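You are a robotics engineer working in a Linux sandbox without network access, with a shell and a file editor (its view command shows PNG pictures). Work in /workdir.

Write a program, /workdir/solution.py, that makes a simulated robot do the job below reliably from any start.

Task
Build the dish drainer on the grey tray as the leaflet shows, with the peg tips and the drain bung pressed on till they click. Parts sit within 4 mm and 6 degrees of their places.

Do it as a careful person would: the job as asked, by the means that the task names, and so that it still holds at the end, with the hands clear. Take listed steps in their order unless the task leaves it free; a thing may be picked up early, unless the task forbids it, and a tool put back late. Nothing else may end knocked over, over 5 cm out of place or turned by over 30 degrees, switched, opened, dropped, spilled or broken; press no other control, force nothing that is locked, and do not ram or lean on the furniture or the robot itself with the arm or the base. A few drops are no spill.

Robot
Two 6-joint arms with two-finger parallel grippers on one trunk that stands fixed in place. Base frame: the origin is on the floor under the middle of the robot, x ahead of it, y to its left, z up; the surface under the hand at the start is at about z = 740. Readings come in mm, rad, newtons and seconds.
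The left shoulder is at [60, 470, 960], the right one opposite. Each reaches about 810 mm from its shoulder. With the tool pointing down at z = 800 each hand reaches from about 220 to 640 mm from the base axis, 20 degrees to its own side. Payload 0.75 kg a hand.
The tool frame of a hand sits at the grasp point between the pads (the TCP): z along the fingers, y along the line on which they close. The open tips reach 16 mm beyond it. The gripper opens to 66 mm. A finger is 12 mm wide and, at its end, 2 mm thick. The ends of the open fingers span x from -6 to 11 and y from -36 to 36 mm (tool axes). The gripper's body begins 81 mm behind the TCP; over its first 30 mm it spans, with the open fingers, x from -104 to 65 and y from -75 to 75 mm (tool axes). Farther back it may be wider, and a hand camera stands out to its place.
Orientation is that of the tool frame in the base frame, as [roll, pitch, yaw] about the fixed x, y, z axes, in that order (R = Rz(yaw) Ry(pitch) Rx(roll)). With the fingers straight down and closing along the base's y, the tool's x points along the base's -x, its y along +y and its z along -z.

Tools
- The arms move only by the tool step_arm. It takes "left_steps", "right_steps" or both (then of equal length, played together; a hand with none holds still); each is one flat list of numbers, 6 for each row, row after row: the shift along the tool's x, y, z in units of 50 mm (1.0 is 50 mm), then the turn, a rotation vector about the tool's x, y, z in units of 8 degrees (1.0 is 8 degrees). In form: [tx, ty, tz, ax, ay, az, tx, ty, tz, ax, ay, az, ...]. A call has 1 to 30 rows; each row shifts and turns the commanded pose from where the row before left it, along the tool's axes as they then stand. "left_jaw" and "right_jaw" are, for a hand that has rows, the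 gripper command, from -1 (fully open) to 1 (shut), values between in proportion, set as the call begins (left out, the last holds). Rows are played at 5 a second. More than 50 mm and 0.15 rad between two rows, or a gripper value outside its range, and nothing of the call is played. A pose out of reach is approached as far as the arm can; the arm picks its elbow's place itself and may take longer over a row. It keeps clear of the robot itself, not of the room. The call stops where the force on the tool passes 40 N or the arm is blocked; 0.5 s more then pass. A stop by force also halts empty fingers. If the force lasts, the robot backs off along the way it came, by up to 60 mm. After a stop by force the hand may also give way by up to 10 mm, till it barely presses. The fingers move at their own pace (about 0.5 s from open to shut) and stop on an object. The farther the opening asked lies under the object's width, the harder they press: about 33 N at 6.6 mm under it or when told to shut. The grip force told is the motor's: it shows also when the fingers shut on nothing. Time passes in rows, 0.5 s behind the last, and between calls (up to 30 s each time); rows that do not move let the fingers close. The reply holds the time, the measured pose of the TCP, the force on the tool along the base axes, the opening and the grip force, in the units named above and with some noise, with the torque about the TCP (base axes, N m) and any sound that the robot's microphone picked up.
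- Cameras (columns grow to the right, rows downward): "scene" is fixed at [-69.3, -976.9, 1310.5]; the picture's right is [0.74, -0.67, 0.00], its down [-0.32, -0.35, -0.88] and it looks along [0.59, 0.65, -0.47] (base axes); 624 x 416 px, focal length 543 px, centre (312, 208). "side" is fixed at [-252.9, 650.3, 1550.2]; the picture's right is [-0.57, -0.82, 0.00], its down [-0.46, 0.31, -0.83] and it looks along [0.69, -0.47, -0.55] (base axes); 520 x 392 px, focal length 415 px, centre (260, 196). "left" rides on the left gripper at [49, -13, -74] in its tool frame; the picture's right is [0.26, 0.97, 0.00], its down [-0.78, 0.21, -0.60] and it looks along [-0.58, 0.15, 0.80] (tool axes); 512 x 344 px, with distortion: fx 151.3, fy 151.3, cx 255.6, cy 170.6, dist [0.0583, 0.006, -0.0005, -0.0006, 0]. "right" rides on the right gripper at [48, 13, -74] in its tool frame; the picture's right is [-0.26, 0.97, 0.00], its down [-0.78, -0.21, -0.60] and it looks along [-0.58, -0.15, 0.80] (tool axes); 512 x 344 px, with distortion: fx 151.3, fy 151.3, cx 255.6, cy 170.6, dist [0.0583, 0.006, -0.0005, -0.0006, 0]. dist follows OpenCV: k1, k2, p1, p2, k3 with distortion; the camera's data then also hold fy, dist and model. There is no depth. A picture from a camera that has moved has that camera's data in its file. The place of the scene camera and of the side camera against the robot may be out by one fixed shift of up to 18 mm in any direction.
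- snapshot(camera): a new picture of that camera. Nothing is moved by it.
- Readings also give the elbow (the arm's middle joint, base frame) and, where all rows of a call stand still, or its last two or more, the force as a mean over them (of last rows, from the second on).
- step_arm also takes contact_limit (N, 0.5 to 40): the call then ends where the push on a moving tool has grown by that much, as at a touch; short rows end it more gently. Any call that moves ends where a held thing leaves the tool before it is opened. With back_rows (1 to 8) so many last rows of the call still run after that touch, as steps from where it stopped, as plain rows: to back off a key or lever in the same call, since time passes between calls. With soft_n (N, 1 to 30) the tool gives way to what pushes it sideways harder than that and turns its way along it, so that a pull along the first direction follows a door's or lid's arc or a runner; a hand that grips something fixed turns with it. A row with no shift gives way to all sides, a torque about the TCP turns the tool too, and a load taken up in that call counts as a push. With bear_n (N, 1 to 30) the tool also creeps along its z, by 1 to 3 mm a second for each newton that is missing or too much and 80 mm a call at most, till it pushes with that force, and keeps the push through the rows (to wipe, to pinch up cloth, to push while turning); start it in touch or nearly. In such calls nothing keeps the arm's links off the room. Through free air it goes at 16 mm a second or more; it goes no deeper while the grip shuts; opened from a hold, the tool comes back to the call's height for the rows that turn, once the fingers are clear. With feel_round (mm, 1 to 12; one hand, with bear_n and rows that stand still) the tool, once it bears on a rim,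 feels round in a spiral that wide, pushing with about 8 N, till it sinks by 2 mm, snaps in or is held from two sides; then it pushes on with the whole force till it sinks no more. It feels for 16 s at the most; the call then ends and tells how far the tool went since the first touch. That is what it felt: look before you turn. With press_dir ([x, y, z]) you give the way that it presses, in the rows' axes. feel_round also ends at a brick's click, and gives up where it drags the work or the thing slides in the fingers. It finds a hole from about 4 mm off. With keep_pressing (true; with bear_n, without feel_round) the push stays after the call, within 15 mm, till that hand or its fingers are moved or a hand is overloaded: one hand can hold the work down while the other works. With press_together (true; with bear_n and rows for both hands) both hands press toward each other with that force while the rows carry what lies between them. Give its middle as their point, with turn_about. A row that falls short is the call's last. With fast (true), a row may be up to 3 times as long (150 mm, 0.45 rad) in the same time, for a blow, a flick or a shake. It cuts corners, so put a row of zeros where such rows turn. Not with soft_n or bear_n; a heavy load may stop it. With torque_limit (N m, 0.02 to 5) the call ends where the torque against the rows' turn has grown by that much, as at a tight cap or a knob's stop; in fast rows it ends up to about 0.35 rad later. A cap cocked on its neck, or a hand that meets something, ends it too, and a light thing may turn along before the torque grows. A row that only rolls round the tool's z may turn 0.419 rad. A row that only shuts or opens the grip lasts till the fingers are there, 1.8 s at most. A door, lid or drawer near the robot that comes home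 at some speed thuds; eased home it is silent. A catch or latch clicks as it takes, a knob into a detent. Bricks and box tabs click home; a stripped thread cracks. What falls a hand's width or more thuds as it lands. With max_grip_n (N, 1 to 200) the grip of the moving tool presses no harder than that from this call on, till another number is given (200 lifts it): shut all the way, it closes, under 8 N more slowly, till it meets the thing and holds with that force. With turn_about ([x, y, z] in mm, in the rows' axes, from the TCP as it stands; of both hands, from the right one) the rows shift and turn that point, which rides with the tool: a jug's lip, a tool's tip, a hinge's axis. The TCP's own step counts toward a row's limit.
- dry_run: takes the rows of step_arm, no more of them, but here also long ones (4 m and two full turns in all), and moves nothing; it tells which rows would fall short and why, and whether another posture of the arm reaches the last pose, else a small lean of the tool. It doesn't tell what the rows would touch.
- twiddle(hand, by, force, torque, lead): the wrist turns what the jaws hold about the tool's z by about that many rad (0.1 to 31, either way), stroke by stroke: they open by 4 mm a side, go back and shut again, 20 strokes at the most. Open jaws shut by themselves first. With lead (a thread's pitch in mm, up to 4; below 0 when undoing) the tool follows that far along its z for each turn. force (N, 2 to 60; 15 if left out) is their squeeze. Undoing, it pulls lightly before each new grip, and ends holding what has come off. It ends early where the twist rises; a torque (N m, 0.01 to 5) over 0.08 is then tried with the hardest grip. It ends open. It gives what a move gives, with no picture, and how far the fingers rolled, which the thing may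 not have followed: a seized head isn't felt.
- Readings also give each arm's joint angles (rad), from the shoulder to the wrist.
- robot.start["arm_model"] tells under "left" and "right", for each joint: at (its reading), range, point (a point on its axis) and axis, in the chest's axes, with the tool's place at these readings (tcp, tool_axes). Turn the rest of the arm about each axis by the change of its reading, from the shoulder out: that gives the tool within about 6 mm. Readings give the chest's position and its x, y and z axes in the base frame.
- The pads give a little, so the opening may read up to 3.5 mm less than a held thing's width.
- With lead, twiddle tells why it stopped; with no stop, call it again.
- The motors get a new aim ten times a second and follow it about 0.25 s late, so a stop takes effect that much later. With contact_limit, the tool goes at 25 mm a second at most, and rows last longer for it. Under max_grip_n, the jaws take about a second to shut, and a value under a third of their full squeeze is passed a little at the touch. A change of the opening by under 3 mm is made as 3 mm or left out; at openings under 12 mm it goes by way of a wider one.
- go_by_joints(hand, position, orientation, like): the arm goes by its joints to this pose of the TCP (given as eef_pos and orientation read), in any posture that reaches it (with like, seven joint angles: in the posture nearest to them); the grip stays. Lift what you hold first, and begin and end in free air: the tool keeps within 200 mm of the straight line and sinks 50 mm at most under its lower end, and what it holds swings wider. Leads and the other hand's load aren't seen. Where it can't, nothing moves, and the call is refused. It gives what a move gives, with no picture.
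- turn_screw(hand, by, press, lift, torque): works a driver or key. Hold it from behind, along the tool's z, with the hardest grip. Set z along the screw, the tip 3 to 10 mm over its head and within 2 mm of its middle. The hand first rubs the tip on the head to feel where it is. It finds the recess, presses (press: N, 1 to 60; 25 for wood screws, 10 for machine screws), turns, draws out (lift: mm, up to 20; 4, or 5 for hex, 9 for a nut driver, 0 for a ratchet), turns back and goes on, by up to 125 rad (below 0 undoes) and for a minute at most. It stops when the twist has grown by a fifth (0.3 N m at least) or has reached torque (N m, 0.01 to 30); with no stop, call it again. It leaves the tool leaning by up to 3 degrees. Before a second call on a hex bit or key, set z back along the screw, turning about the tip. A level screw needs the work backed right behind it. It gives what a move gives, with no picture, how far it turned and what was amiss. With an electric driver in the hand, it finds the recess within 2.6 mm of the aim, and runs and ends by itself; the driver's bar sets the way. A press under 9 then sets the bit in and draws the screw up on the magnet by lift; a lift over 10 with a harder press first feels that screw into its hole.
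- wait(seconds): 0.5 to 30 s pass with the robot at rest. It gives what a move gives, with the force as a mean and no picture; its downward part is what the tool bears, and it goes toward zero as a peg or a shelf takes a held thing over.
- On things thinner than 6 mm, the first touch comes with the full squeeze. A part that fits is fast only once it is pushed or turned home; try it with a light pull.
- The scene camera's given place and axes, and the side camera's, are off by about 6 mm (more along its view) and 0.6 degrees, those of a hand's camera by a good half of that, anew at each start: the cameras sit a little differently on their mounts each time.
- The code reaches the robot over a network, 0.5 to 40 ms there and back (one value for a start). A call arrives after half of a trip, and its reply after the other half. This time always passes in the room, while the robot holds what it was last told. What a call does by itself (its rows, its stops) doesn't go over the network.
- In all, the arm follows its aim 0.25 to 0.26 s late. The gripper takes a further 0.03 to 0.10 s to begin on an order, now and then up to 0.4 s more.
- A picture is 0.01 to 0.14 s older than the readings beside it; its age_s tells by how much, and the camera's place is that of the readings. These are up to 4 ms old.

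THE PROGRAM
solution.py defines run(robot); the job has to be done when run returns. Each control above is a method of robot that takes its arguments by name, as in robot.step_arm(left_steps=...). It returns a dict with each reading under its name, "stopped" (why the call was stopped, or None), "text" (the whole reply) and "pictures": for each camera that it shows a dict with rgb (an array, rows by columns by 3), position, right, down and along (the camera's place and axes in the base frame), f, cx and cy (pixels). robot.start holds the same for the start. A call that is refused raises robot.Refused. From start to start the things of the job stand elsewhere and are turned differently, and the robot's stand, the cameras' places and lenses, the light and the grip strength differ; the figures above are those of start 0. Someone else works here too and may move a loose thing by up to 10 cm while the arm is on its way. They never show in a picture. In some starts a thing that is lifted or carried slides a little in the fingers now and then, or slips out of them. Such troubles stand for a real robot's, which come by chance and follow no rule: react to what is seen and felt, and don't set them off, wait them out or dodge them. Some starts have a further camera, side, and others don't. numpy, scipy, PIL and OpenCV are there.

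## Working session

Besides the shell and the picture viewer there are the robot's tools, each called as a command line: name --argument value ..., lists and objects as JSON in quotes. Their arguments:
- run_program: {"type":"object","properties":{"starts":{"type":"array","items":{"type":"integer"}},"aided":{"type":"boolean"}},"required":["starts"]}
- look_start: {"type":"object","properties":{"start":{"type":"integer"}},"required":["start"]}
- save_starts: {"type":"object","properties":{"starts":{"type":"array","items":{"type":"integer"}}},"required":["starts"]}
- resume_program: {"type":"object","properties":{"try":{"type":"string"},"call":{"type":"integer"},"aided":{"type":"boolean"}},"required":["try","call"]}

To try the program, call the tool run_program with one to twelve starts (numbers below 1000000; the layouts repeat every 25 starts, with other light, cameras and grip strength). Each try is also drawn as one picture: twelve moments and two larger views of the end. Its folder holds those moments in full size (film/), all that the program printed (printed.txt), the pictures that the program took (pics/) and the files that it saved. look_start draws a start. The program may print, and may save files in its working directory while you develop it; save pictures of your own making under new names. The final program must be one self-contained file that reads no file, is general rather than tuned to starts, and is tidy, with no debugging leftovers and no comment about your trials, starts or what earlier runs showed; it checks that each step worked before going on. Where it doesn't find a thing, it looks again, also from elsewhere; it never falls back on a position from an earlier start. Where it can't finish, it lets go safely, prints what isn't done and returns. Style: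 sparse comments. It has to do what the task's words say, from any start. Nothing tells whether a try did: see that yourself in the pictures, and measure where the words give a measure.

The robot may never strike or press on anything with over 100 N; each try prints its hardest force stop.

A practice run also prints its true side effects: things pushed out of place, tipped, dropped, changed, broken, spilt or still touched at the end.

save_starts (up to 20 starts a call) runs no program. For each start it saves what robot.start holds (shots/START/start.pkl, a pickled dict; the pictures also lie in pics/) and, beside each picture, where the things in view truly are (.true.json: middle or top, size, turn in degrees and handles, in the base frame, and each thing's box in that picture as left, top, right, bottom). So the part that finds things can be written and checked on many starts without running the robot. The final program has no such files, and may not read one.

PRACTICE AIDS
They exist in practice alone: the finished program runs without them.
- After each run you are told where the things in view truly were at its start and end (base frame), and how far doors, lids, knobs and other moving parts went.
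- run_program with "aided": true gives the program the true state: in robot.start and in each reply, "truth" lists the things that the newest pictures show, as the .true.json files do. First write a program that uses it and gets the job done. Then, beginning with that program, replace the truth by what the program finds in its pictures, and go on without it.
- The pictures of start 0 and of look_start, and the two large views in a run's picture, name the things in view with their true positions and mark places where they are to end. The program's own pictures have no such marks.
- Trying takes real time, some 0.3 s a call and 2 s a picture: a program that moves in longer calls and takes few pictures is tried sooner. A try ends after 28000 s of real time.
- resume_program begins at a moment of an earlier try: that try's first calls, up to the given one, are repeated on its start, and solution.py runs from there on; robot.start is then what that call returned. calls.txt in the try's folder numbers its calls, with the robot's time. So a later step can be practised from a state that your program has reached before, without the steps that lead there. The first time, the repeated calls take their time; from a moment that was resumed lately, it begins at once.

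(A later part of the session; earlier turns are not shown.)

run_program --starts '[0,3,5]' --aided true

```text
start 0: the program ran to its end; ended at 92 s after 87 calls; force stops 0; side effects: none; picture: runs/004_start0/film.png
truly, at the start (base frame, mm): drainer tray middle [470.0, -260.0, 761.0], turned -90.0 degrees; hoop rail middle [470.0, -465.0, 761.0], turned 0.0 degrees; hoop rail middle [470.0, -521.0, 761.0], turned 0.0 degrees; peg rail middle [470.0, -579.0, 762.0], turned 0.0 degrees; plate hoop middle [556.0, 135.0, 800.0], turned -90.0 degrees; plate hoop middle [556.0, 101.0, 800.0], turned -90.0 degrees; plate hoop middle [556.0, 67.0, 800.0], turned -90.0 degrees; plate hoop middle [556.0, 33.0, 800.0], turned -90.0 degrees; plate hoop middle [556.0, -1.0, 800.0], turned -90.0 degrees; plate hoop middle [556.0, -35.0, 800.0], turned -90.0 degrees; glass peg middle [430.0, 115.0, 813.0], turned -90.0 degrees; glass peg middle [430.0, 50.0, 813.0], turned -90.0 degrees; glass peg middle [430.0, -15.0, 813.0], turned -90.0 degrees; cutlery cup middle [625.0, -664.0, 786.0], turned 60.0 degrees; lift out strainer middle [482.0, -671.0, 795.0], turned 29.0 degrees; peg tip middle [384.0, -56.0, 759.0], turned -99.0 degrees
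truly, at the end (base frame, mm): drainer tray middle [470.0, -260.0, 761.0], turned -90.0 degrees; hoop rail middle [470.0, -465.0, 761.0], turned 0.0 degrees; hoop rail middle [521.0, -527.0, 761.0], turned 0.0 degrees; peg rail middle [470.0, -579.0, 762.0], turned 0.0 degrees; plate hoop middle [556.0, 135.0, 800.0], turned -90.0 degrees; plate hoop middle [556.0, 101.0, 800.0], turned -90.0 degrees; plate hoop middle [556.0, 67.0, 800.0], turned -90.0 degrees; plate hoop middle [556.0, 33.0, 800.0], turned -90.0 degrees; plate hoop middle [556.0, -1.0, 800.0], turned -90.0 degrees; plate hoop middle [556.0, -35.0, 800.0], turned -90.0 degrees; glass peg middle [430.0, 115.0, 813.0], turned -90.0 degrees; glass peg middle [430.0, 50.0, 813.0], turned -90.0 degrees; glass peg middle [430.0, -15.0, 813.0], turned -90.0 degrees; cutlery cup middle [625.0, -664.0, 786.0], turned 60.0 degrees; lift out strainer middle [482.0, -671.0, 795.0], turned 29.0 degrees; peg tip middle [384.0, -56.0, 759.0], turned -99.0 degrees
] None [6.9, 1.18, -2.3] 13 3.47
snap 1.06
go right [ 420. -310.  880.] [-0.4  1.9  2.1] [ 0.29 -0.19  0.19] None [-7.97, -2.19, -0.36] 15 4.16
snap 0.83
go right [ 370. -410.  900.] [ 0.3  3.  -5.4] [ 0.21  1.32 -0.09] None [5.84, 1.44, -0.57] 4 1.93
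snap 1.1
go right [ 520. -510.  880.] [ 1.6  4.4 -0.2] [ 0.61  0.23 -0.09] None [-7.34, 0.69, -0.47] 6 2.32
snap 0.77
go right [ 420. -540.  840.] [ 0.5  5.1 -7.1] [0.88 1.48 0.29] None [6.53, -1.06, -2.12] 5 3.83
snap 0.79
go right [ 470. -510. 1000.] [ 0.4  1.9 -9.6] [ 0.67  1.6  -0.39] None [-1.29, -0.2, -3.13] 5 2.12
snap 1.31
go right [ 330. -400. 1000.] [ 2.   0.8 -0.2] [ 0.21  0.69 -0.02] None [6.19, 1.42, 0.87] 6 2.31
go right [ 330. -400. 1000.] [ 1.6  0.7 -0.4] [-0.03  0.69  0.03] None [5.87, 1.08, 0.87] 2 1.86
snap 0.82
go right [ 330. -400. 1000.] [ 0.4  0.4 -0.5] [-0.03  0.69  0.03] None [6.14, 1.27, 1.78] 2 1.76
snap 1.2
go right [ 330. -400. 1000.] [ 0.2  0.4 -0.6] [0.09 0.69 0.03] None [4.28, 0.8, 0.34] 2 1.97
snap 0.76
go right [ 330. -400. 1000.] [ 0.1  0.6 -0.5] [-0.03  0.57  0.03] None [2.73, 0.06, -0.68] 2 1.77
snap 0.79
go right [ 330. -400. 1000.] [-0.1  0.8 -0.4] [0.21 0.69 0.02] None [3.04, 1.12, -0.13] 2 1.5
snap 0.66
go left [ 436.  150. 1000.] [-2.   3.1 -3.9] [ 1.01 -0.17 -0.09] None [-6.89, 5.99, -3.38] 8 2.31
snap 1.07
go left [476. 110. 920.] [-1.3  4.6 -3.2] [ 1.29  0.23 -0.09] None [-8.42, 7.27, -1.17] 3 1.65
snap 0.87
go left [526. 130. 900.] [ -1.5   3.9 -25.4] [2.67 1.55 0.  ] None [9.46, -6.78, -1.22] 5 2.07
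snap 0.88
go left [556. 110. 890.] [ 0.2  2.  -0.7] [ 0.93 -0.42  0.21] None [1.34, -1.33, 2.49] 5 2.14
snap 1.24
go left [556.  80. 890.] [ 1.6  1.5 -0.5] [ 0.91 -0.47 -0.14] None [2.04, -1.48, 2.53] 9 2.98
snap 0.79
go left [556. 160. 880.] [-2.   1.6 -3.4] [1.09 0.34 0.14] None [-9.72, 3.35, 0.44] 12 3.63
snap 2.42
go left [456.  50. 930.] [ -0.7   5.2 -26.3] [2.52 1.13 0.09] None [6.01, -5.72, -1.16] 5 2.54
snap 0.83
go left [376.  50. 930.] [ 0.3  4.1 -6.7] [ 1.38 -0.26  0.29] None [-6.12, 8.64, -1.94] 5 2.11
snap 0.99
go left [356.  10. 960.] [-0.1  3.6 -6.6] [ 1.28 -0.47 -0.13] None [-6.94, 11.34, -2.92] 7 2.46
snap 1.29
go left [356.  10. 960.] [ 0.1  3.4 -6.5] [ 1.28 -0.55  0.21] None [-5.41, 8.91, -2.13] 2 1.45
snap 0.7
go left [356.  10. 960.] [ 0.2  3.3 -6.5] [ 1.36 -0.63  0.21] None [-4.99, 8.32, -1.83] 2 1.38
snap 0.69
go left [356.  10. 960.] [-0.7  3.  -7.3] [ 1.44 -0.22  0.21] None [-6.91, 11.1, -3.01] 2 1.59
snap 0.72
snap 0.73
t1 1798199697.6563568

start 3: the program ran to its end; ended at 89 s after 87 calls; force stops 0; side effects: none; picture: runs/004_start3/film.png
truly, at the start (base frame, mm): drainer tray middle [470.0, -260.0, 761.0], turned -90.0 degrees; hoop rail middle [470.0, -465.0, 761.0], turned 0.0 degrees; hoop rail middle [470.0, -521.0, 761.0], turned 0.0 degrees; peg rail middle [507.0, -582.0, 762.0], turned -8.0 degrees; plate hoop middle [556.0, 135.0, 800.0], turned -90.0 degrees; plate hoop middle [556.0, 101.0, 800.0], turned -90.0 degrees; plate hoop middle [556.0, 67.0, 800.0], turned -90.0 degrees; plate hoop middle [556.0, 33.0, 800.0], turned -90.0 degrees; plate hoop middle [556.0, -1.0, 800.0], turned -90.0 degrees; plate hoop middle [556.0, -35.0, 800.0], turned -90.0 degrees; glass peg middle [430.0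, 115.0, 813.0], turned -90.0 degrees; glass peg middle [430.0, 50.0, 813.0], turned -90.0 degrees; glass peg middle [430.0, -15.0, 813.0], turned -90.0 degrees; cutlery cup middle [604.0, -665.0, 786.0], turned -123.0 degrees; lift out strainer middle [369.0, -673.0, 795.0], turned -138.0 degrees; peg tip middle [290.0, -125.0, 749.0], turned -84.0 degrees
truly, at the end (base frame, mm): drainer tray middle [470.0, -260.0, 761.0], turned -90.0 degrees; hoop rail middle [470.0, -465.0, 761.0], turned 0.0 degrees; hoop rail middle [470.0, -521.0, 761.0], turned 0.0 degrees; peg rail middle [507.0, -582.0, 762.0], turned -8.0 degrees; plate hoop middle [556.0, 135.0, 800.0], turned -90.0 degrees; plate hoop middle [556.0, 101.0, 800.0], turned -90.0 degrees; plate hoop middle [556.0, 67.0, 800.0], turned -90.0 degrees; plate hoop middle [556.0, 33.0, 800.0], turned -90.0 degrees; plate hoop middle [556.0, -1.0, 800.0], turned -90.0 degrees; plate hoop middle [556.0, -35.0, 800.0], turned -90.0 degrees; glass peg middle [430.0, 115.0, 813.0], turned -90.0 degrees; glass peg middle [430.0, 50.0, 813.0], turned -90.0 degrees; glass peg middle [430.0, -15.0, 813.0], turned -90.0 degrees; cutlery cup middle [604.0, -665.0, 786.0], turned -123.0 degrees; lift out strainer middle [369.0, -673.0, 795.0], turned -138.0 degrees; peg tip middle [290.0, -125.0, 749.0], turned -84.0 degrees
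.11  1.39  0.18] None [6.02, 0.76, -2.86] 13 3.03
snap 1.04
go right [ 420. -310.  880.] [1.  0.6 3.4] [ 0.45 -0.48  0.29] None [-6.3, -1.96, -0.2] 15 3.69
snap 0.8
go right [ 370. -410.  900.] [ 1.3  1.6 -4.2] [-0.03  1.09 -0.09] None [5.16, 1.35, -0.57] 4 1.8
snap 1.56
go right [ 520. -510.  880.] [-0.6  1.5  2. ] [ 0.21 -0.17 -0.02] None [-5.89, 0.61, -0.22] 6 2.12
snap 2.09
go right [ 420. -540.  840.] [-1.4  1.7 -6.5] [0.87 1.35 0.57] None [6.05, -0.86, -2.66] 5 2.18
snap 0.89
go right [ 470. -510. 1000.] [-0.7 -1.9 -7.4] [ 0.73  0.97 -0.5 ] None [-0.66, -0.02, -2.54] 5 2.14
snap 1.37
go right [ 330. -400. 1000.] [ 0.4 -0.6 -2.6] [ 0.21  0.57 -0.09] None [5.03, 1.25, 1.07] 6 2.24
go right [ 330. -400. 1000.] [ 0.3 -0.7 -2.5] [-0.09  0.52 -0.03] None [3.8, 0.53, -0.38] 2 1.49
snap 1.1
go right [ 330. -400. 1000.] [ 0.2 -0.7 -2.4] [ 0.02  0.52 -0.03] None [3.37, 1.06, -0.5] 2 1.44
snap 1.12
go right [ 330. -400. 1000.] [ 0.2 -0.6 -2.2] [ 0.02  0.52 -0.03] None [2.1, 0.62, -1.2] 2 1.49
snap 0.9
go right [ 330. -400. 1000.] [ 0.1 -0.6 -2.1] [ 0.02  0.52 -0.03] None [1.8, 0.62, -1.42] 2 1.67
snap 0.82
go right [ 330. -400. 1000.] [ 0.  -0.5 -2. ] [ 0.02  0.4  -0.09] None [2.49, 0.83, -0.25] 2 1.7
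snap 0.86
go left [ 436.  150. 1000.] [-3.3  0.8  1.8] [-0.49  0.   -0.21] None [-6.85, 5.77, -3.14] 8 2.91
snap 1.59
go left [476. 110. 920.] [-4.7  3.   4. ] [-0.09  0.4  -0.21] None [-7.95, 7.48, -1.57] 3 1.75
snap 0.93
go left [526. 130. 900.] [ -3.6  -0.7 -16.5] [1.05 1.48 0.24] None [8.74, -6.8, -0.86] 5 2.09
snap 0.8
go left [556. 110. 890.] [-1.4 -2.5  8.5] [-0.65 -0.48 -0.02] None [1.91, -1.37, 2.66] 5 2.29
snap 1.1
go left [556.  80. 890.] [-1.2 -2.2  9.1] [-0.63 -0.34 -0.37] None [1.94, -1.1, 2.65] 9 2.95
snap 0.94
go left [556. 160. 880.] [-2.6  0.3  4.3] [-0.51  0.07  0.35] None [-8.91, 3.08, 0.51] 12 3.68
snap 1.14
go left [456.  50. 930.] [ -2.9   2.8 -17.4] [1.06 1.73 0.05] None [3.43, -3.45, -1.8] 5 2.03
snap 0.8
go left [376.  50. 930.] [-0.5  0.8  4.7] [-0.4  -0.32  0.24] None [-6.28, 8.25, -1.72] 5 2.11
snap 0.86
go left [356.  10. 960.] [0.8 1.9 4.9] [-0.27 -0.3  -0.07] None [-6.89, 11.14, -3.12] 7 2.63
snap 1.22
go left [356.  10. 960.] [0.3 1.6 4.7] [-0.3  -0.43 -0.07] None [-1.02, 2.5, 0.44] 2 1.44
snap 0.84
go left [356.  10. 960.] [-0.2  1.3  4.9] [-0.35 -0.38 -0.07] None [-3.92, 6.6, -1.27] 2 1.57
snap 0.74
go left [356.  10. 960.] [0.1 1.4 4.8] [-0.3  -0.43 -0.07] None [-3.78, 6.0, -1.31] 2 1.66
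snap 0.8
snap 0.65
t1 1798199691.8871248

start 5: the program ran to its end; ended at 90 s after 87 calls; force stops 0; side effects: none; picture: runs/004_start5/film.png
truly, at the start (base frame, mm): drainer tray middle [470.0, -260.0, 761.0], turned -90.0 degrees; hoop rail middle [470.0, -465.0, 761.0], turned 0.0 degrees; hoop rail middle [470.0, -521.0, 761.0], turned 0.0 degrees; peg rail middle [470.0, -579.0, 762.0], turned 0.0 degrees; plate hoop middle [556.0, 135.0, 800.0], turned -90.0 degrees; plate hoop middle [556.0, 101.0, 800.0], turned -90.0 degrees; plate hoop middle [556.0, 67.0, 800.0], turned -90.0 degrees; plate hoop middle [556.0, 33.0, 800.0], turned -90.0 degrees; plate hoop middle [556.0, -1.0, 800.0], turned -90.0 degrees; plate hoop middle [556.0, -35.0, 800.0], turned -90.0 degrees; glass peg middle [430.0, 115.0, 813.0], turned -90.0 degrees; glass peg middle [430.0, 50.0, 813.0], turned -90.0 degrees; glass peg middle [430.0, -15.0, 813.0], turned -90.0 degrees; cutlery cup middle [451.0, -661.0, 786.0], turned -110.0 degrees; lift out strainer middle [341.0, -671.0, 795.0], turned -12.0 degrees; peg tip middle [340.0, 89.0, 759.0], turned 27.0 degrees
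truly, at the end (base frame, mm): drainer tray middle [470.0, -260.0, 761.0], turned -90.0 degrees; hoop rail middle [470.0, -465.0, 761.0], turned 0.0 degrees; hoop rail middle [470.0, -521.0, 761.0], turned 0.0 degrees; peg rail middle [470.0, -579.0, 762.0], turned 0.0 degrees; plate hoop middle [556.0, 135.0, 800.0], turned -90.0 degrees; plate hoop middle [556.0, 101.0, 800.0], turned -90.0 degrees; plate hoop middle [556.0, 67.0, 800.0], turned -90.0 degrees; plate hoop middle [556.0, 33.0, 800.0], turned -90.0 degrees; plate hoop middle [556.0, -1.0, 800.0], turned -90.0 degrees; plate hoop middle [556.0, -35.0, 800.0], turned -90.0 degrees; glass peg middle [430.0, 115.0, 813.0], turned -90.0 degrees; glass peg middle [430.0, 50.0, 813.0], turned -90.0 degrees; glass peg middle [430.0, -15.0, 813.0], turned -90.0 degrees; cutlery cup middle [451.0, -661.0, 786.0], turned -110.0 degrees; lift out strainer middle [341.0, -671.0, 795.0], turned -12.0 degrees; peg tip middle [340.0, 89.0, 759.0], turned 27.0 degrees
01, 1.31, -2.28] 13 3.45
snap 1.28
go right [ 420. -310.  880.] [-1.4  1.1  2.4] [ 0.6  -0.07  0.33] None [-7.73, -1.97, -0.44] 15 4.53
snap 0.89
go right [ 370. -410.  900.] [-0.4  3.3 -5.3] [0.38 1.2  0.03] None [5.96, 1.67, -0.69] 4 1.75
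snap 1.17
go right [ 520. -510.  880.] [-2.   2.6  0.7] [0.72 0.11 0.02] None [-7.45, 1.07, -0.39] 6 2.28
snap 0.9
go right [ 420. -540.  840.] [-0.6  4.9 -9.5] [1.33 1.68 0.51] None [6.68, -1.17, -2.08] 5 2.16
snap 0.81
go right [ 470. -510. 1000.] [ -2.3  -0.6 -11.8] [ 1.01  1.6  -0.51] None [-1.34, -0.25, -2.76] 5 2.19
snap 1.09
go right [ 330. -400. 1000.] [ 2.8 -0.8 -3. ] [ 0.38  0.92 -0.21] None [6.09, 1.26, 1.3] 6 2.28
go right [ 330. -400. 1000.] [ 2.  -1.1 -3.8] [ 0.38  0.92 -0.21] None [6.39, 1.21, 1.88] 2 1.62
snap 0.89
go right [ 330. -400. 1000.] [ 1.5 -1.  -4. ] [ 0.38  0.8  -0.09] None [6.46, 1.01, 1.79] 2 1.63
snap 1.13
go right [ 330. -400. 1000.] [ 1.3 -1.  -4.1] [ 0.38  0.8  -0.09] None [5.35, 1.32, 1.01] 2 1.76
snap 0.85
go right [ 330. -400. 1000.] [ 1.2 -1.  -4.1] [ 0.38  0.8  -0.21] None [4.68, 0.71, 0.17] 2 1.47
snap 0.78
go right [ 330. -400. 1000.] [ 1.1 -0.9 -4.1] [ 0.38  0.8  -0.21] None [4.75, 0.77, 0.09] 2 1.53
snap 0.69
go left [ 436.  150. 1000.] [-0.6  3.4 -5. ] [ 1.18 -0.   -0.21] None [-5.8, 5.03, -2.96] 8 2.88
snap 2.59
go left [476. 110. 920.] [-2.2  5.9 -5.5] [ 1.58  0.51 -0.21] None [-6.81, 6.57, -0.93] 3 1.78
snap 0.73
go left [526. 130. 900.] [ -2.8   4.1 -25.3] [2.48 1.46 0.14] None [8.44, -6.12, -1.2] 5 1.86
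snap 0.99
go left [556. 110. 890.] [-1.2  2.6 -4.2] [ 1.22  0.02 -0.1 ] None [-1.29, 0.24, 2.04] 5 2.31
snap 1.17
go left [556.  80. 890.] [-0.6  2.7 -3.4] [ 1.45 -0.43 -0.87] None [1.65, -1.49, 1.82] 9 2.94
snap 0.74
go left [556. 160. 880.] [-1.8  3.3 -5. ] [1.1  0.25 0.32] None [-8.5, 2.67, 0.12] 12 3.75
snap 1.2
go left [456.  50. 930.] [ -0.8   6.4 -28. ] [ 2.94  1.36 -0.31] None [3.87, -3.16, -1.9] 5 2.13
snap 0.77
go left [376.  50. 930.] [ 0.2  5.8 -7. ] [ 1.2  -0.49 -0.11] None [-5.79, 7.69, -1.35] 5 2.11
snap 0.76
go left [356.  10. 960.] [  0.4   3.8 -10. ] [ 1.36 -0.47 -0.02] None [-6.39, 10.26, -2.55] 7 2.53
snap 1.19
go left [356.  10. 960.] [ 0.3  3.5 -9.9] [ 1.48 -0.35 -0.02] None [-6.3, 10.28, -3.1] 2 1.51
snap 0.73
go left [356.  10. 960.] [  0.4   3.4 -10. ] [ 1.48 -0.35 -0.02] None [-2.83, 4.94, -0.6] 2 1.43
snap 0.57
go left [356.  10. 960.] [  0.5   3.4 -10.1] [ 1.56 -0.43 -0.02] None [-2.48, 4.28, -0.3] 2 1.2
snap 0.63
snap 0.57
t1 1798199697.5450149
```

```bash
cd /workdir; grep -h '^t[01]' runs/*/printed.txt; tail -n 40 /tmp/watch.log | awk '{print $(NF-2)}' | tr '\n' ' '; d=$(ls -d runs/*_start3); grep -v '^t' $d/printed.txt | paste - - | cut -c1-170
```

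```text
t0 1798199561.5027106
t1 1798199697.6563568
t0 1798199556.746962
t1 1798199691.8871248
t0 1798199562.9903984
t1 1798199697.5450149
0.09, 0.08, 0.06, 0.05, 0.05, 0.04, 0.03, 0.03, 0.02, 0.02, 0.02, 0.09, 0.08, 0.07, 0.06, 0.05, 0.04, 0.03, 0.03, 0.02, go left [ 330.  400. 1050.] [ 1.5  4.  -4.5] [-0.49  0.46 -0.09] None [5.62, -1.32, 1.55] 9 2.92	go right [ 470. -260.  950.] [-2.1 -3.   2.1] [-0.02  0.06  0.21] None [-
snap 0.76	go right [ 470. -260.  900.] [ 0.9 -1.   8.2] [ 0.32 -0.52  0.21] None [0.7, -0.29, 1.94] 2 1.43
snap 1.12	go right [ 480. -260.  900.] [-1.3  2.1  4. ] [ 0.21 -0.29  0.09] None [-6.51, -3.06, -0.64] 2 1.33
snap 0.74	go right [ 470. -260.  900.] [ 1.   0.2 -5.2] [-0.44  0.8   0.21] None [4.74, 1.84, 0.47] 2 1.4
snap 0.77	go right [ 470. -250.  900.] [-0.6 -0.8 -2.3] [-0.21  0.29  0.15] None [-3.88, -2.57, -1.41] 2 1.36
snap 0.75	go right [ 470. -260.  900.] [-1.3  1.6 -6.4] [-0.49  1.03 -0.02] None [5.15, 2.9, -0.18] 2 1.81
snap 1.2	go right [ 470. -260.  910.] [ -2.9   0.  -14.2] [-0.89  1.72  0.04] None [-0.12, 0.38, -3.72] 2 1.4
snap 0.6	go right [ 470. -260.  900.] [ 0.   0.7 -5. ] [-0.38  0.8  -0.02] None [5.13, 3.12, 0.17] 2 1.4
snap 0.77	go right [ 470. -320.  840.] [3.6 1.7 5.2] [ 0.09 -0.29  0.09] None [1.7, 0.6, 1.98] 3 1.67
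snap 0.76	go right [ 470. -320.  840.] [1.3 0.8 1.2] [ 0.18 -0.23  0.01] None [1.73, 0.81, 0.87] 7 2.47
snap 1.21	go right [ 470. -320.  840.] [1.2 0.4 1.1] [ 0.29 -0.09 -0.07] None [-0.35, 0.05, -0.01] 7 2.4
snap 0.9	go right [ 470. -260.  850.] [1.1 0.5 3.1] [ 0.18 -0.66 -0.27] None [-6.07, -2.53, 0.22] 5 2.03
snap 0.76	go right [ 470. -260.  850.] [0.3 0.4 2.7] [ 0.12 -0.37  0.48] None [1.01, -0.02, 1.21] 9 2.88
snap 0.96	go right [ 470. -260.  850.] [ 0.4 -0.2  2. ] [ 0.02 -0.52  0.21] None [-2.33, -1.61, 0.82] 9 2.87
snap 0.75	go right [ 470. -260.  850.] [0.4 0.1 2. ] [-0.14 -0.46  0.18] None [-0.67, -0.54, 0.59] 7 2.48
snap 0.97	go right [ 470. -260.  850.] [0.5 0.1 1.9] [ 0.05 -0.39  0.21] None [-2.42, -1.02, 1.2] 7 2.32
snap 1.09	go right [ 470. -360.  850.] [  0.8   0.1 -10. ] [-0.25  1.35 -0.02] None [6.9, 2.18, -2.26] 6 2.28
snap 0.85	go right [ 520. -310.  860.] [ -0.5  -1.1 -10.8] [-0.78  1.47 -0.23] None [5.98, 2.48, -3.01] 9 2.89
snap 0.92	go right [ 450. -260.  880.] [ 1.2 -0.2  4.2] [ 0.03 -0.4  -0.09] None [-5.66, -0.58, 0.94] 7 2.43
snap 0.82	go right [ 420. -260.  880.] [-0.1 -1.7 -8.1] [-0.11  1.39  0.18] None [6.02, 0.76, -2.86] 13 3.03
snap 1.04	go right [ 420. -310.  880.] [1.  0.6 3.4] [ 0.45 -0.48  0.29] None [-6.3, -1.96, -0.2] 15 3.69
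snap 0.8	go right [ 370. -410.  900.] [ 1.3  1.6 -4.2] [-0.03  1.09 -0.09] None [5.16, 1.35, -0.57] 4 1.8
snap 1.56	go right [ 520. -510.  880.] [-0.6  1.5  2. ] [ 0.21 -0.17 -0.02] None [-5.89, 0.61, -0.22] 6 2.12
snap 2.09	go right [ 420. -540.  840.] [-1.4  1.7 -6.5] [0.87 1.35 0.57] None [6.05, -0.86, -2.66] 5 2.18
snap 0.89	go right [ 470. -510. 1000.] [-0.7 -1.9 -7.4] [ 0.73  0.97 -0.5 ] None [-0.66, -0.02, -2.54] 5 2.14
snap 1.37	go right [ 330. -400. 1000.] [ 0.4 -0.6 -2.6] [ 0.21  0.57 -0.09] None [5.03, 1.25, 1.07] 6 2.24
go right [ 330. -400. 1000.] [ 0.3 -0.7 -2.5] [-0.09  0.52 -0.03] None [3.8, 0.53, -0.38] 2 1.49	snap 1.1
go right [ 330. -400. 1000.] [ 0.2 -0.7 -2.4] [ 0.02  0.52 -0.03] None [3.37, 1.06, -0.5] 2 1.44	snap 1.12
go right [ 330. -400. 1000.] [ 0.2 -0.6 -2.2] [ 0.02  0.52 -0.03] None [2.1, 0.62, -1.2] 2 1.49	snap 0.9
go right [ 330. -400. 1000.] [ 0.1 -0.6 -2.1] [ 0.02  0.52 -0.03] None [1.8, 0.62, -1.42] 2 1.67	snap 0.82
go right [ 330. -400. 1000.] [ 0.  -0.5 -2. ] [ 0.02  0.4  -0.09] None [2.49, 0.83, -0.25] 2 1.7	snap 0.86
go left [ 436.  150. 1000.] [-3.3  0.8  1.8] [-0.49  0.   -0.21] None [-6.85, 5.77, -3.14] 8 2.91	snap 1.59
go left [476. 110. 920.] [-4.7  3.   4. ] [-0.09  0.4  -0.21] None [-7.95, 7.48, -1.57] 3 1.75	snap 0.93
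go left [526. 130. 900.] [ -3.6  -0.7 -16.5] [1.05 1.48 0.24] None [8.74, -6.8, -0.86] 5 2.09	snap 0.8
go left [556. 110. 890.] [-1.4 -2.5  8.5] [-0.65 -0.48 -0.02] None [1.91, -1.37, 2.66] 5 2.29	snap 1.1
go left [556.  80. 890.] [-1.2 -2.2  9.1] [-0.63 -0.34 -0.37] None [1.94, -1.1, 2.65] 9 2.95	snap 0.94
go left [556. 160. 880.] [-2.6  0.3  4.3] [-0.51  0.07  0.35] None [-8.91, 3.08, 0.51] 12 3.68	snap 1.14
go left [456.  50. 930.] [ -2.9   2.8 -17.4] [1.06 1.73 0.05] None [3.43, -3.45, -1.8] 5 2.03	snap 0.8
go left [376.  50. 930.] [-0.5  0.8  4.7] [-0.4  -0.32  0.24] None [-6.28, 8.25, -1.72] 5 2.11	snap 0.86
go left [356.  10. 960.] [0.8 1.9 4.9] [-0.27 -0.3  -0.07] None [-6.89, 11.14, -3.12] 7 2.63	snap 1.22
go left [356.  10. 960.] [0.3 1.6 4.7] [-0.3  -0.43 -0.07] None [-1.02, 2.5, 0.44] 2 1.44	snap 0.84
go left [356.  10. 960.] [-0.2  1.3  4.9] [-0.35 -0.38 -0.07] None [-3.92, 6.6, -1.27] 2 1.57	snap 0.74
go left [356.  10. 960.] [0.1 1.4 4.8] [-0.3  -0.43 -0.07] None [-3.78, 6.0, -1.31] 2 1.66	snap 0.8
snap 0.65	
```

```bash
cd /workdir; cat > dev/kin0.py <<'EOF'
import numpy as np, pickle
from scipy.spatial.transform import Rotation as Rot
np.set_printoptions(precision=3,suppress=True,linewidth=170)
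def rot(v): return Rot.from_rotvec(v).as_matrix()
J=[0,1,3,4,5,6]
class Kin:
    def __init__(s,start,h):
        m=start['arm_model'][h]; c=np.array(start['chest position']); A=np.array(start['chest axes']).T
        s.at=np.array(m['at'])[J]; s.pt=np.array(m['point'])[J]@A.T+c; s.ax=np.array(m['axis'])[J]@A.T
        s.ax/=np.linalg.norm(s.ax,axis=1)[:,None]
        s.p=A@m['tcp']+c; u,_,v=np.linalg.svd(A@np.array(m['tool_axes']).T); s.R=u@v
    def fk(s,q):
        R=np.eye(3); t=np.zeros(3); P=[];X=[]
        for i in range(6):
            P.append(R@s.pt[i]+t); X.append(R@s.ax[i])
            r=rot(s.ax[i]*(q[i]-s.at[i])); t=t+R@(s.pt[i]-r@s.pt[i]); R=R@r
        return R@s.p+t,R@s.R,np.array(P),np.array(X)
    def ik(s,p,R,q):
        q=q.copy()
        for _ in range(30):
            p0,R0,P,X=s.fk(q); Jm=np.vstack([np.cross(X,p0-P).T,X.T*200])
            e=np.r_[p-p0,200*Rot.from_matrix(R@R0.T).as_rotvec()]
            q+=np.clip(np.linalg.solve(Jm.T@Jm+1e-2*np.eye(6),Jm.T@e),-.2,.2)
        return q
if __name__=='__main__':
  D=np.diag([-1.,1,-1])
  def ori(yaw,tilt=0,az=0):
        a=np.radians(az)
        return Rot.from_rotvec(np.radians(tilt)*np.array([np.sin(a),-np.cos(a),0])).as_matrix()@Rot.from_euler('z',yaw,degrees=True).as_matrix()@D
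  for st in (0,3):
    start,log=pickle.load(open(f'runs/004_start{st}/log.pkl','rb'))
    K=Kin(start,'right'); print(K.fk(np.zeros(6)))
    ql=None
    for tag,c,pic,r in log[:25]:
        q=np.array(r['right_joint angles'])[J]; p,R,_,_=K.fk(q)
        pr=np.array(r['right_eef_pos']); Rr=Rot.from_euler('xyz',r['right_orientation']).as_matrix()
        qm=K.ik(pr,Rr,q); qc=K.ik(np.array(tag[0])+[470,-260,0],ori(*tag[1]),q)
        print((p-pr).round(1),'cmd-meas',((qc-qm)*1000).round(0),'dq',((qm-ql)*1000).round(0) if ql is not None else '', 'cam',(Rr.T@(pic['position']-pr)).round(1)); ql=qm
EOF
python3 dev/kin0.py
```

```text
(array([ 119.47 , -470.066, 1759.784]), array([[ 1.   , -0.001, -0.001],
       [ 0.001,  1.   , -0.   ],
       [ 0.001,  0.   ,  1.   ]]), array([[  60.   , -470.1  ,  912.   ],
       [  60.   , -470.1  ,  960.   ],
       [ 119.549, -470.116, 1260.004],
       [ 119.602, -470.043, 1459.982],
       [ 119.528, -470.076, 1559.977],
       [ 119.516, -470.106, 1664.781]]), array([[ 0.,  0.,  1.],
       [ 0.,  1.,  0.],
       [ 0.,  1., -0.],
       [ 0.,  0.,  1.],
       [ 0.,  1.,  0.],
       [ 0., -0.,  1.]]))
[-0.1 -0.1 -0.1] cmd-meas [ -2.   6. -10.  -4.  -5.  -5.] dq  cam [ 47.9  14.6 -73.9]
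[ 0.2 -0.2 -0.2] cmd-meas [ -2.   5.  15.  -5. -10.  -6.] dq [   0.   51.   70.    1. -139.    1.] cam [ 47.9  14.4 -73.6]
[-0.1 -0.3 -0. ] cmd-meas [ -1.   8. -10.  -5.   4.  -2.] dq [-11.  26. -22.   1.   4. -14.] cam [ 47.9  14.3 -73.7]
[-0.1 -0.3 -0.4] cmd-meas [  3. -21.  10.  -3.  -8.   1.] dq [ 6.  0. 27. -2. -6.  6.] cam [ 48.   14.3 -73.7]
[-0.1 -0.4 -0.5] cmd-meas [ 5. -6.  1. -4. -6.  2.] dq [ 18.  -0. -15.   1.   7.  18.] cam [ 47.8  14.6 -73.6]
[-0.1 -0.3 -0.5] cmd-meas [ -3. -20.  10.  -5.  -7.  -5.] dq [-11.  -1.  15.   1.  -8. -12.] cam [ 47.7  14.3 -73.9]
[ 0.2  0.  -0.6] cmd-meas [ -2. -31.  -2.  -4.  -3.  -4.] dq [-1. -1. -4. -1. 24. -1.] cam [ 47.7  14.4 -74. ]
[-0.5  0.2 -0.2] cmd-meas [ -1. -20.  14.  -3.  -8.  -4.] dq [ -1.   1.   1.  -1. -23.  -0.] cam [ 48.1  14.5 -73.9]
[-0.1 -0.1 -0.4] cmd-meas [ -2.  -0.  17.  -5. -12.  -3.] dq [-121.   -0.  190.    1. -208. -123.] cam [ 47.9  14.3 -73.8]
[-0.2 -0.  -0.6] cmd-meas [-1.  0.  9. -2. -5. -9.] dq [  -1.   -0.    7.   -4.   -6. -779.] cam [ 46.8  13.3 -73.7]
[-0.3 -0.1 -0.5] cmd-meas [-0. -1.  6. -2. -3. -9.] dq [  -1.    0.    3.   -0.   -3. -786.] cam [ 46.8  12.  -73.5]
[-0.3 -0.3  0.2] cmd-meas [ -3.  10. -11.  -2.   5. -10.] dq [ 125.   40. -111.    1.   68. -400.] cam [ 47.9  11.4 -73.9]
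[-0.3  0.5 -0.3] cmd-meas [-0.  6. -5. -3.  2.  7.] dq [  -3.    5.   -7.    1.    4. 1030.] cam [ 46.5  12.9 -74.1]
[-0.2 -0.5  0. ] cmd-meas [-0.  4.  0. -2. -3.  4.] dq [   0.    2.   -5.   -0.    6. 1049.] cam [ 47.8  14.4 -74. ]
[ 0.1 -0.3 -0.4] cmd-meas [-1.  4.  1. -4. -4.  4.] dq [  0.   0.  -0.   3.  -1. 872.] cam [ 49.5  14.3 -74. ]
[ 0.  -0.1 -0.3] cmd-meas [ 0.  3.  1. -6. -3.  9.] dq [ -1.   0.  -0.   2.  -2. 868.] cam [ 50.4  13.3 -73.7]
[0.3 0.2 0.3] cmd-meas [ -3. -32.  15.  -4. -11.  -6.] dq [-209.  -67.  162.   -2.  -65. -894.] cam [ 49.7  14.2 -73.8]
[-0.2 -0.3 -0.1] cmd-meas [  1. -29.  12.  -5. -12.  -3.] dq [ 153.  -51.  153. -478. -541. -509.] cam [ 48.1  14.4 -73.7]
[-0.6 -0.1 -0.3] cmd-meas [-4.  6.  0. -2. -1. -3.] dq [ -207.   -24.    -7.  1355.   489. -1146.] cam [ 48.   14.  -72.7]
[ 0.1 -0.1  0.3] cmd-meas [  3. -28.  12.   4.  -7.  -7.] dq [   10.   -41.   113.    26.   -36. -1604.] cam [ 47.3  11.9 -72.7]
[-0.1  0.2  0.2] cmd-meas [-3.  5.  0. -3. -0.  2.] dq [ 128.  200. -493. -761.  621. 2254.] cam [ 47.8  14.5 -74.2]
[-0.2 -0.3  0.1] cmd-meas [ -4. -26.  11.  -9.  -7.  -1.] dq [-153. -485.  622. -138. -524. -118.] cam [ 47.8  14.6 -74. ]
[-0.3 -0.5 -0.3] cmd-meas [ -5.  -7.  11. -11.  -9.  -2.] dq [-277.  438. -601.    1.  146. -276.] cam [ 48.   14.2 -73.6]
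[-0.1 -0.4 -0.3] cmd-meas [ -8. -29.  15. -13. -15.   5.] dq [-102. -172.  473.    3. -277.  410.] cam [ 48.9  14.4 -73.6]
[-0.3 -0.5 -0.3] cmd-meas [ -0. -25.   2.  -9.  -6.  -6.] dq [  87.  -84. -462.   -5.  547. -418.] cam [ 47.9  14.6 -73.6]
(array([ 119.565, -469.766, 1759.743]), array([[ 1.   , -0.001, -0.001],
       [ 0.001,  1.   ,  0.   ],
       [ 0.001, -0.   ,  1.   ]]), array([[  60.   , -469.8  ,  911.9  ],
       [  60.   , -469.8  ,  960.   ],
       [ 119.544, -469.739, 1259.999],
       [ 119.545, -469.83 , 1460.035],
       [ 119.599, -469.811, 1560.035],
       [ 119.632, -469.778, 1664.74 ]]), array([[ 0.,  0.,  1.],
       [ 0.,  1.,  0.],
       [ 0.,  1.,  0.],
       [ 0.,  0.,  1.],
       [ 0.,  1., -0.],
       [ 0., -0.,  1.]]))
[-0.6  0.  -0.5] cmd-meas [  4.  12. -11.  -0.  -2.   7.] dq  cam [ 49.8  13.7 -74. ]
[-0.4  0.6 -0.6] cmd-meas [ 3. 15.  4. -1. -9.  7.] dq [   1.   46.   79.    1. -137.    0.] cam [ 49.8  13.7 -73.7]
[-0.   0.2 -0.1] cmd-meas [-5.  9. -1. -1. -2. -3.] dq [ -2.  35. -42.   0.  12.   0.] cam [ 49.6  13.6 -73.7]
[0.2 0.4 0.4] cmd-meas [  0. -20.  14.   0. -10.   4.] dq [  4.   0.  32.  -1. -11.   3.] cam [ 49.4  13.6 -73.7]
[0.  0.4 0. ] cmd-meas [ 1. -4. -2.  1. -0.  3.] dq [19. -1. -9. -0. -0. 20.] cam [ 49.5  13.6 -73.7]
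[-0.5  0.1 -0.3] cmd-meas [ -4. -19.   9.  -1.  -9.  -4.] dq [-14.   1.  14.   2.  -1. -12.] cam [ 49.5  13.6 -73.6]
[ 0.1  0.1 -0.5] cmd-meas [ -3. -30.  -1.   0.  -2.  -2.] dq [-1. -1. -6. -1. 21. -2.] cam [ 49.4  13.5 -73.8]
[-0.4  0.1  0. ] cmd-meas [ -1. -17.  10.  -1.  -9.  -1.] dq [ -2.  -2.   5.   1. -22.  -1.] cam [ 49.5  13.8 -73.7]
[-0.1 -0.1 -0.6] cmd-meas [ -1.   1.  19.   0. -15.   1.] dq [-123.    1.  184.   -1. -206. -125.] cam [ 49.5  13.6 -73.6]
[ 0.5 -0.2  0.1] cmd-meas [ 0.  1.  4. -2.  1.  1.] dq [  -1.    0.   15.    1.  -15. -786.] cam [ 49.   14.1 -73.9]
[0.2 0.1 0.2] cmd-meas [ 2.  0.  4. -5. -1.  3.] dq [  -2.    0.   -0.    3.    1. -787.] cam [ 47.8  13.7 -73.7]
[-0.2  0.5 -0.1] cmd-meas [-1.  8. -3.  3.  6. -7.] dq [ 126.   43. -121.   -8.   69. -390.] cam [ 46.9  13.4 -73.5]
[-0.2  0.3 -0.1] cmd-meas [-1.  7. -2.  1.  2.  7.] dq [  -0.    2.   -1.    2.    5. 1033.] cam [ 48.2  14.  -74. ]
[-0.  -0.2  0.1] cmd-meas [-1.  7. -5.  4.  6.  1.] dq [  -0.   -0.    3.   -2.   -4. 1053.] cam [ 49.4  13.5 -74.1]
[0.3 0.2 0.6] cmd-meas [-2.  6. -2.  7.  3. -2.] dq [  1.   2.  -3.  -2.   3. 875.] cam [ 49.9  12.8 -74. ]
[ 0.5 -0.1 -0.2] cmd-meas [-1.  5. -2.  3.  3.  2.] dq [ -2.  -0.   0.   4.  -1. 869.] cam [ 49.1  12.  -74. ]
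[ 0.2 -0.1  0.4] cmd-meas [  1. -33.  17.  -2.  -7.   2.] dq [-213.  -63.  156.    5.  -62. -910.] cam [ 49.5  12.4 -73.8]
[-0.3 -0.5  0.1] cmd-meas [  0. -28.  12.  -5. -14.   5.] dq [ 157.  -54.  155. -476. -535. -508.] cam [ 49.3  13.5 -74.6]
[-0.2  0.2  0.2] cmd-meas [ 1.  9.  3.  3. -2. -5.] dq [ -212.   -26.    -9.  1350.   488. -1136.] cam [ 49.4  13.3 -73.3]
[-0.  -0.2 -0.5] cmd-meas [  6. -27.   9.   3. -11.   1.] dq [   11.   -40.   119.    33.   -33. -1615.] cam [ 48.3  14.2 -73.2]
[-0.3  0.3 -0.2] cmd-meas [ 0.  8.  2. -2.  0.  7.] dq [ 128.  198. -498. -764.  616. 2257.] cam [ 49.6  13.4 -73.4]
[-0.2  0.3  0. ] cmd-meas [ -2. -24.  13.  -4.  -8.  -2.] dq [-152. -484.  621. -142. -522. -111.] cam [ 49.6  13.8 -74. ]
[0.1 0.  0.2] cmd-meas [-1.  7. -4. -4. -0. -0.] dq [-278.  427. -584.    0.  136. -279.] cam [ 49.5  13.4 -73.9]
[0.1 0.2 0.1] cmd-meas [  2. -23.   9. -13. -12.  20.] dq [-109. -164.  464.   10. -271.  397.] cam [ 50.   13.2 -73.7]
[-0.   0.6  0.1] cmd-meas [ 10. -14.  -5. -11.   1.   3.] dq [  87.  -89. -461.   -3.  542. -411.] cam [ 49.8  13.7 -73.7]
```

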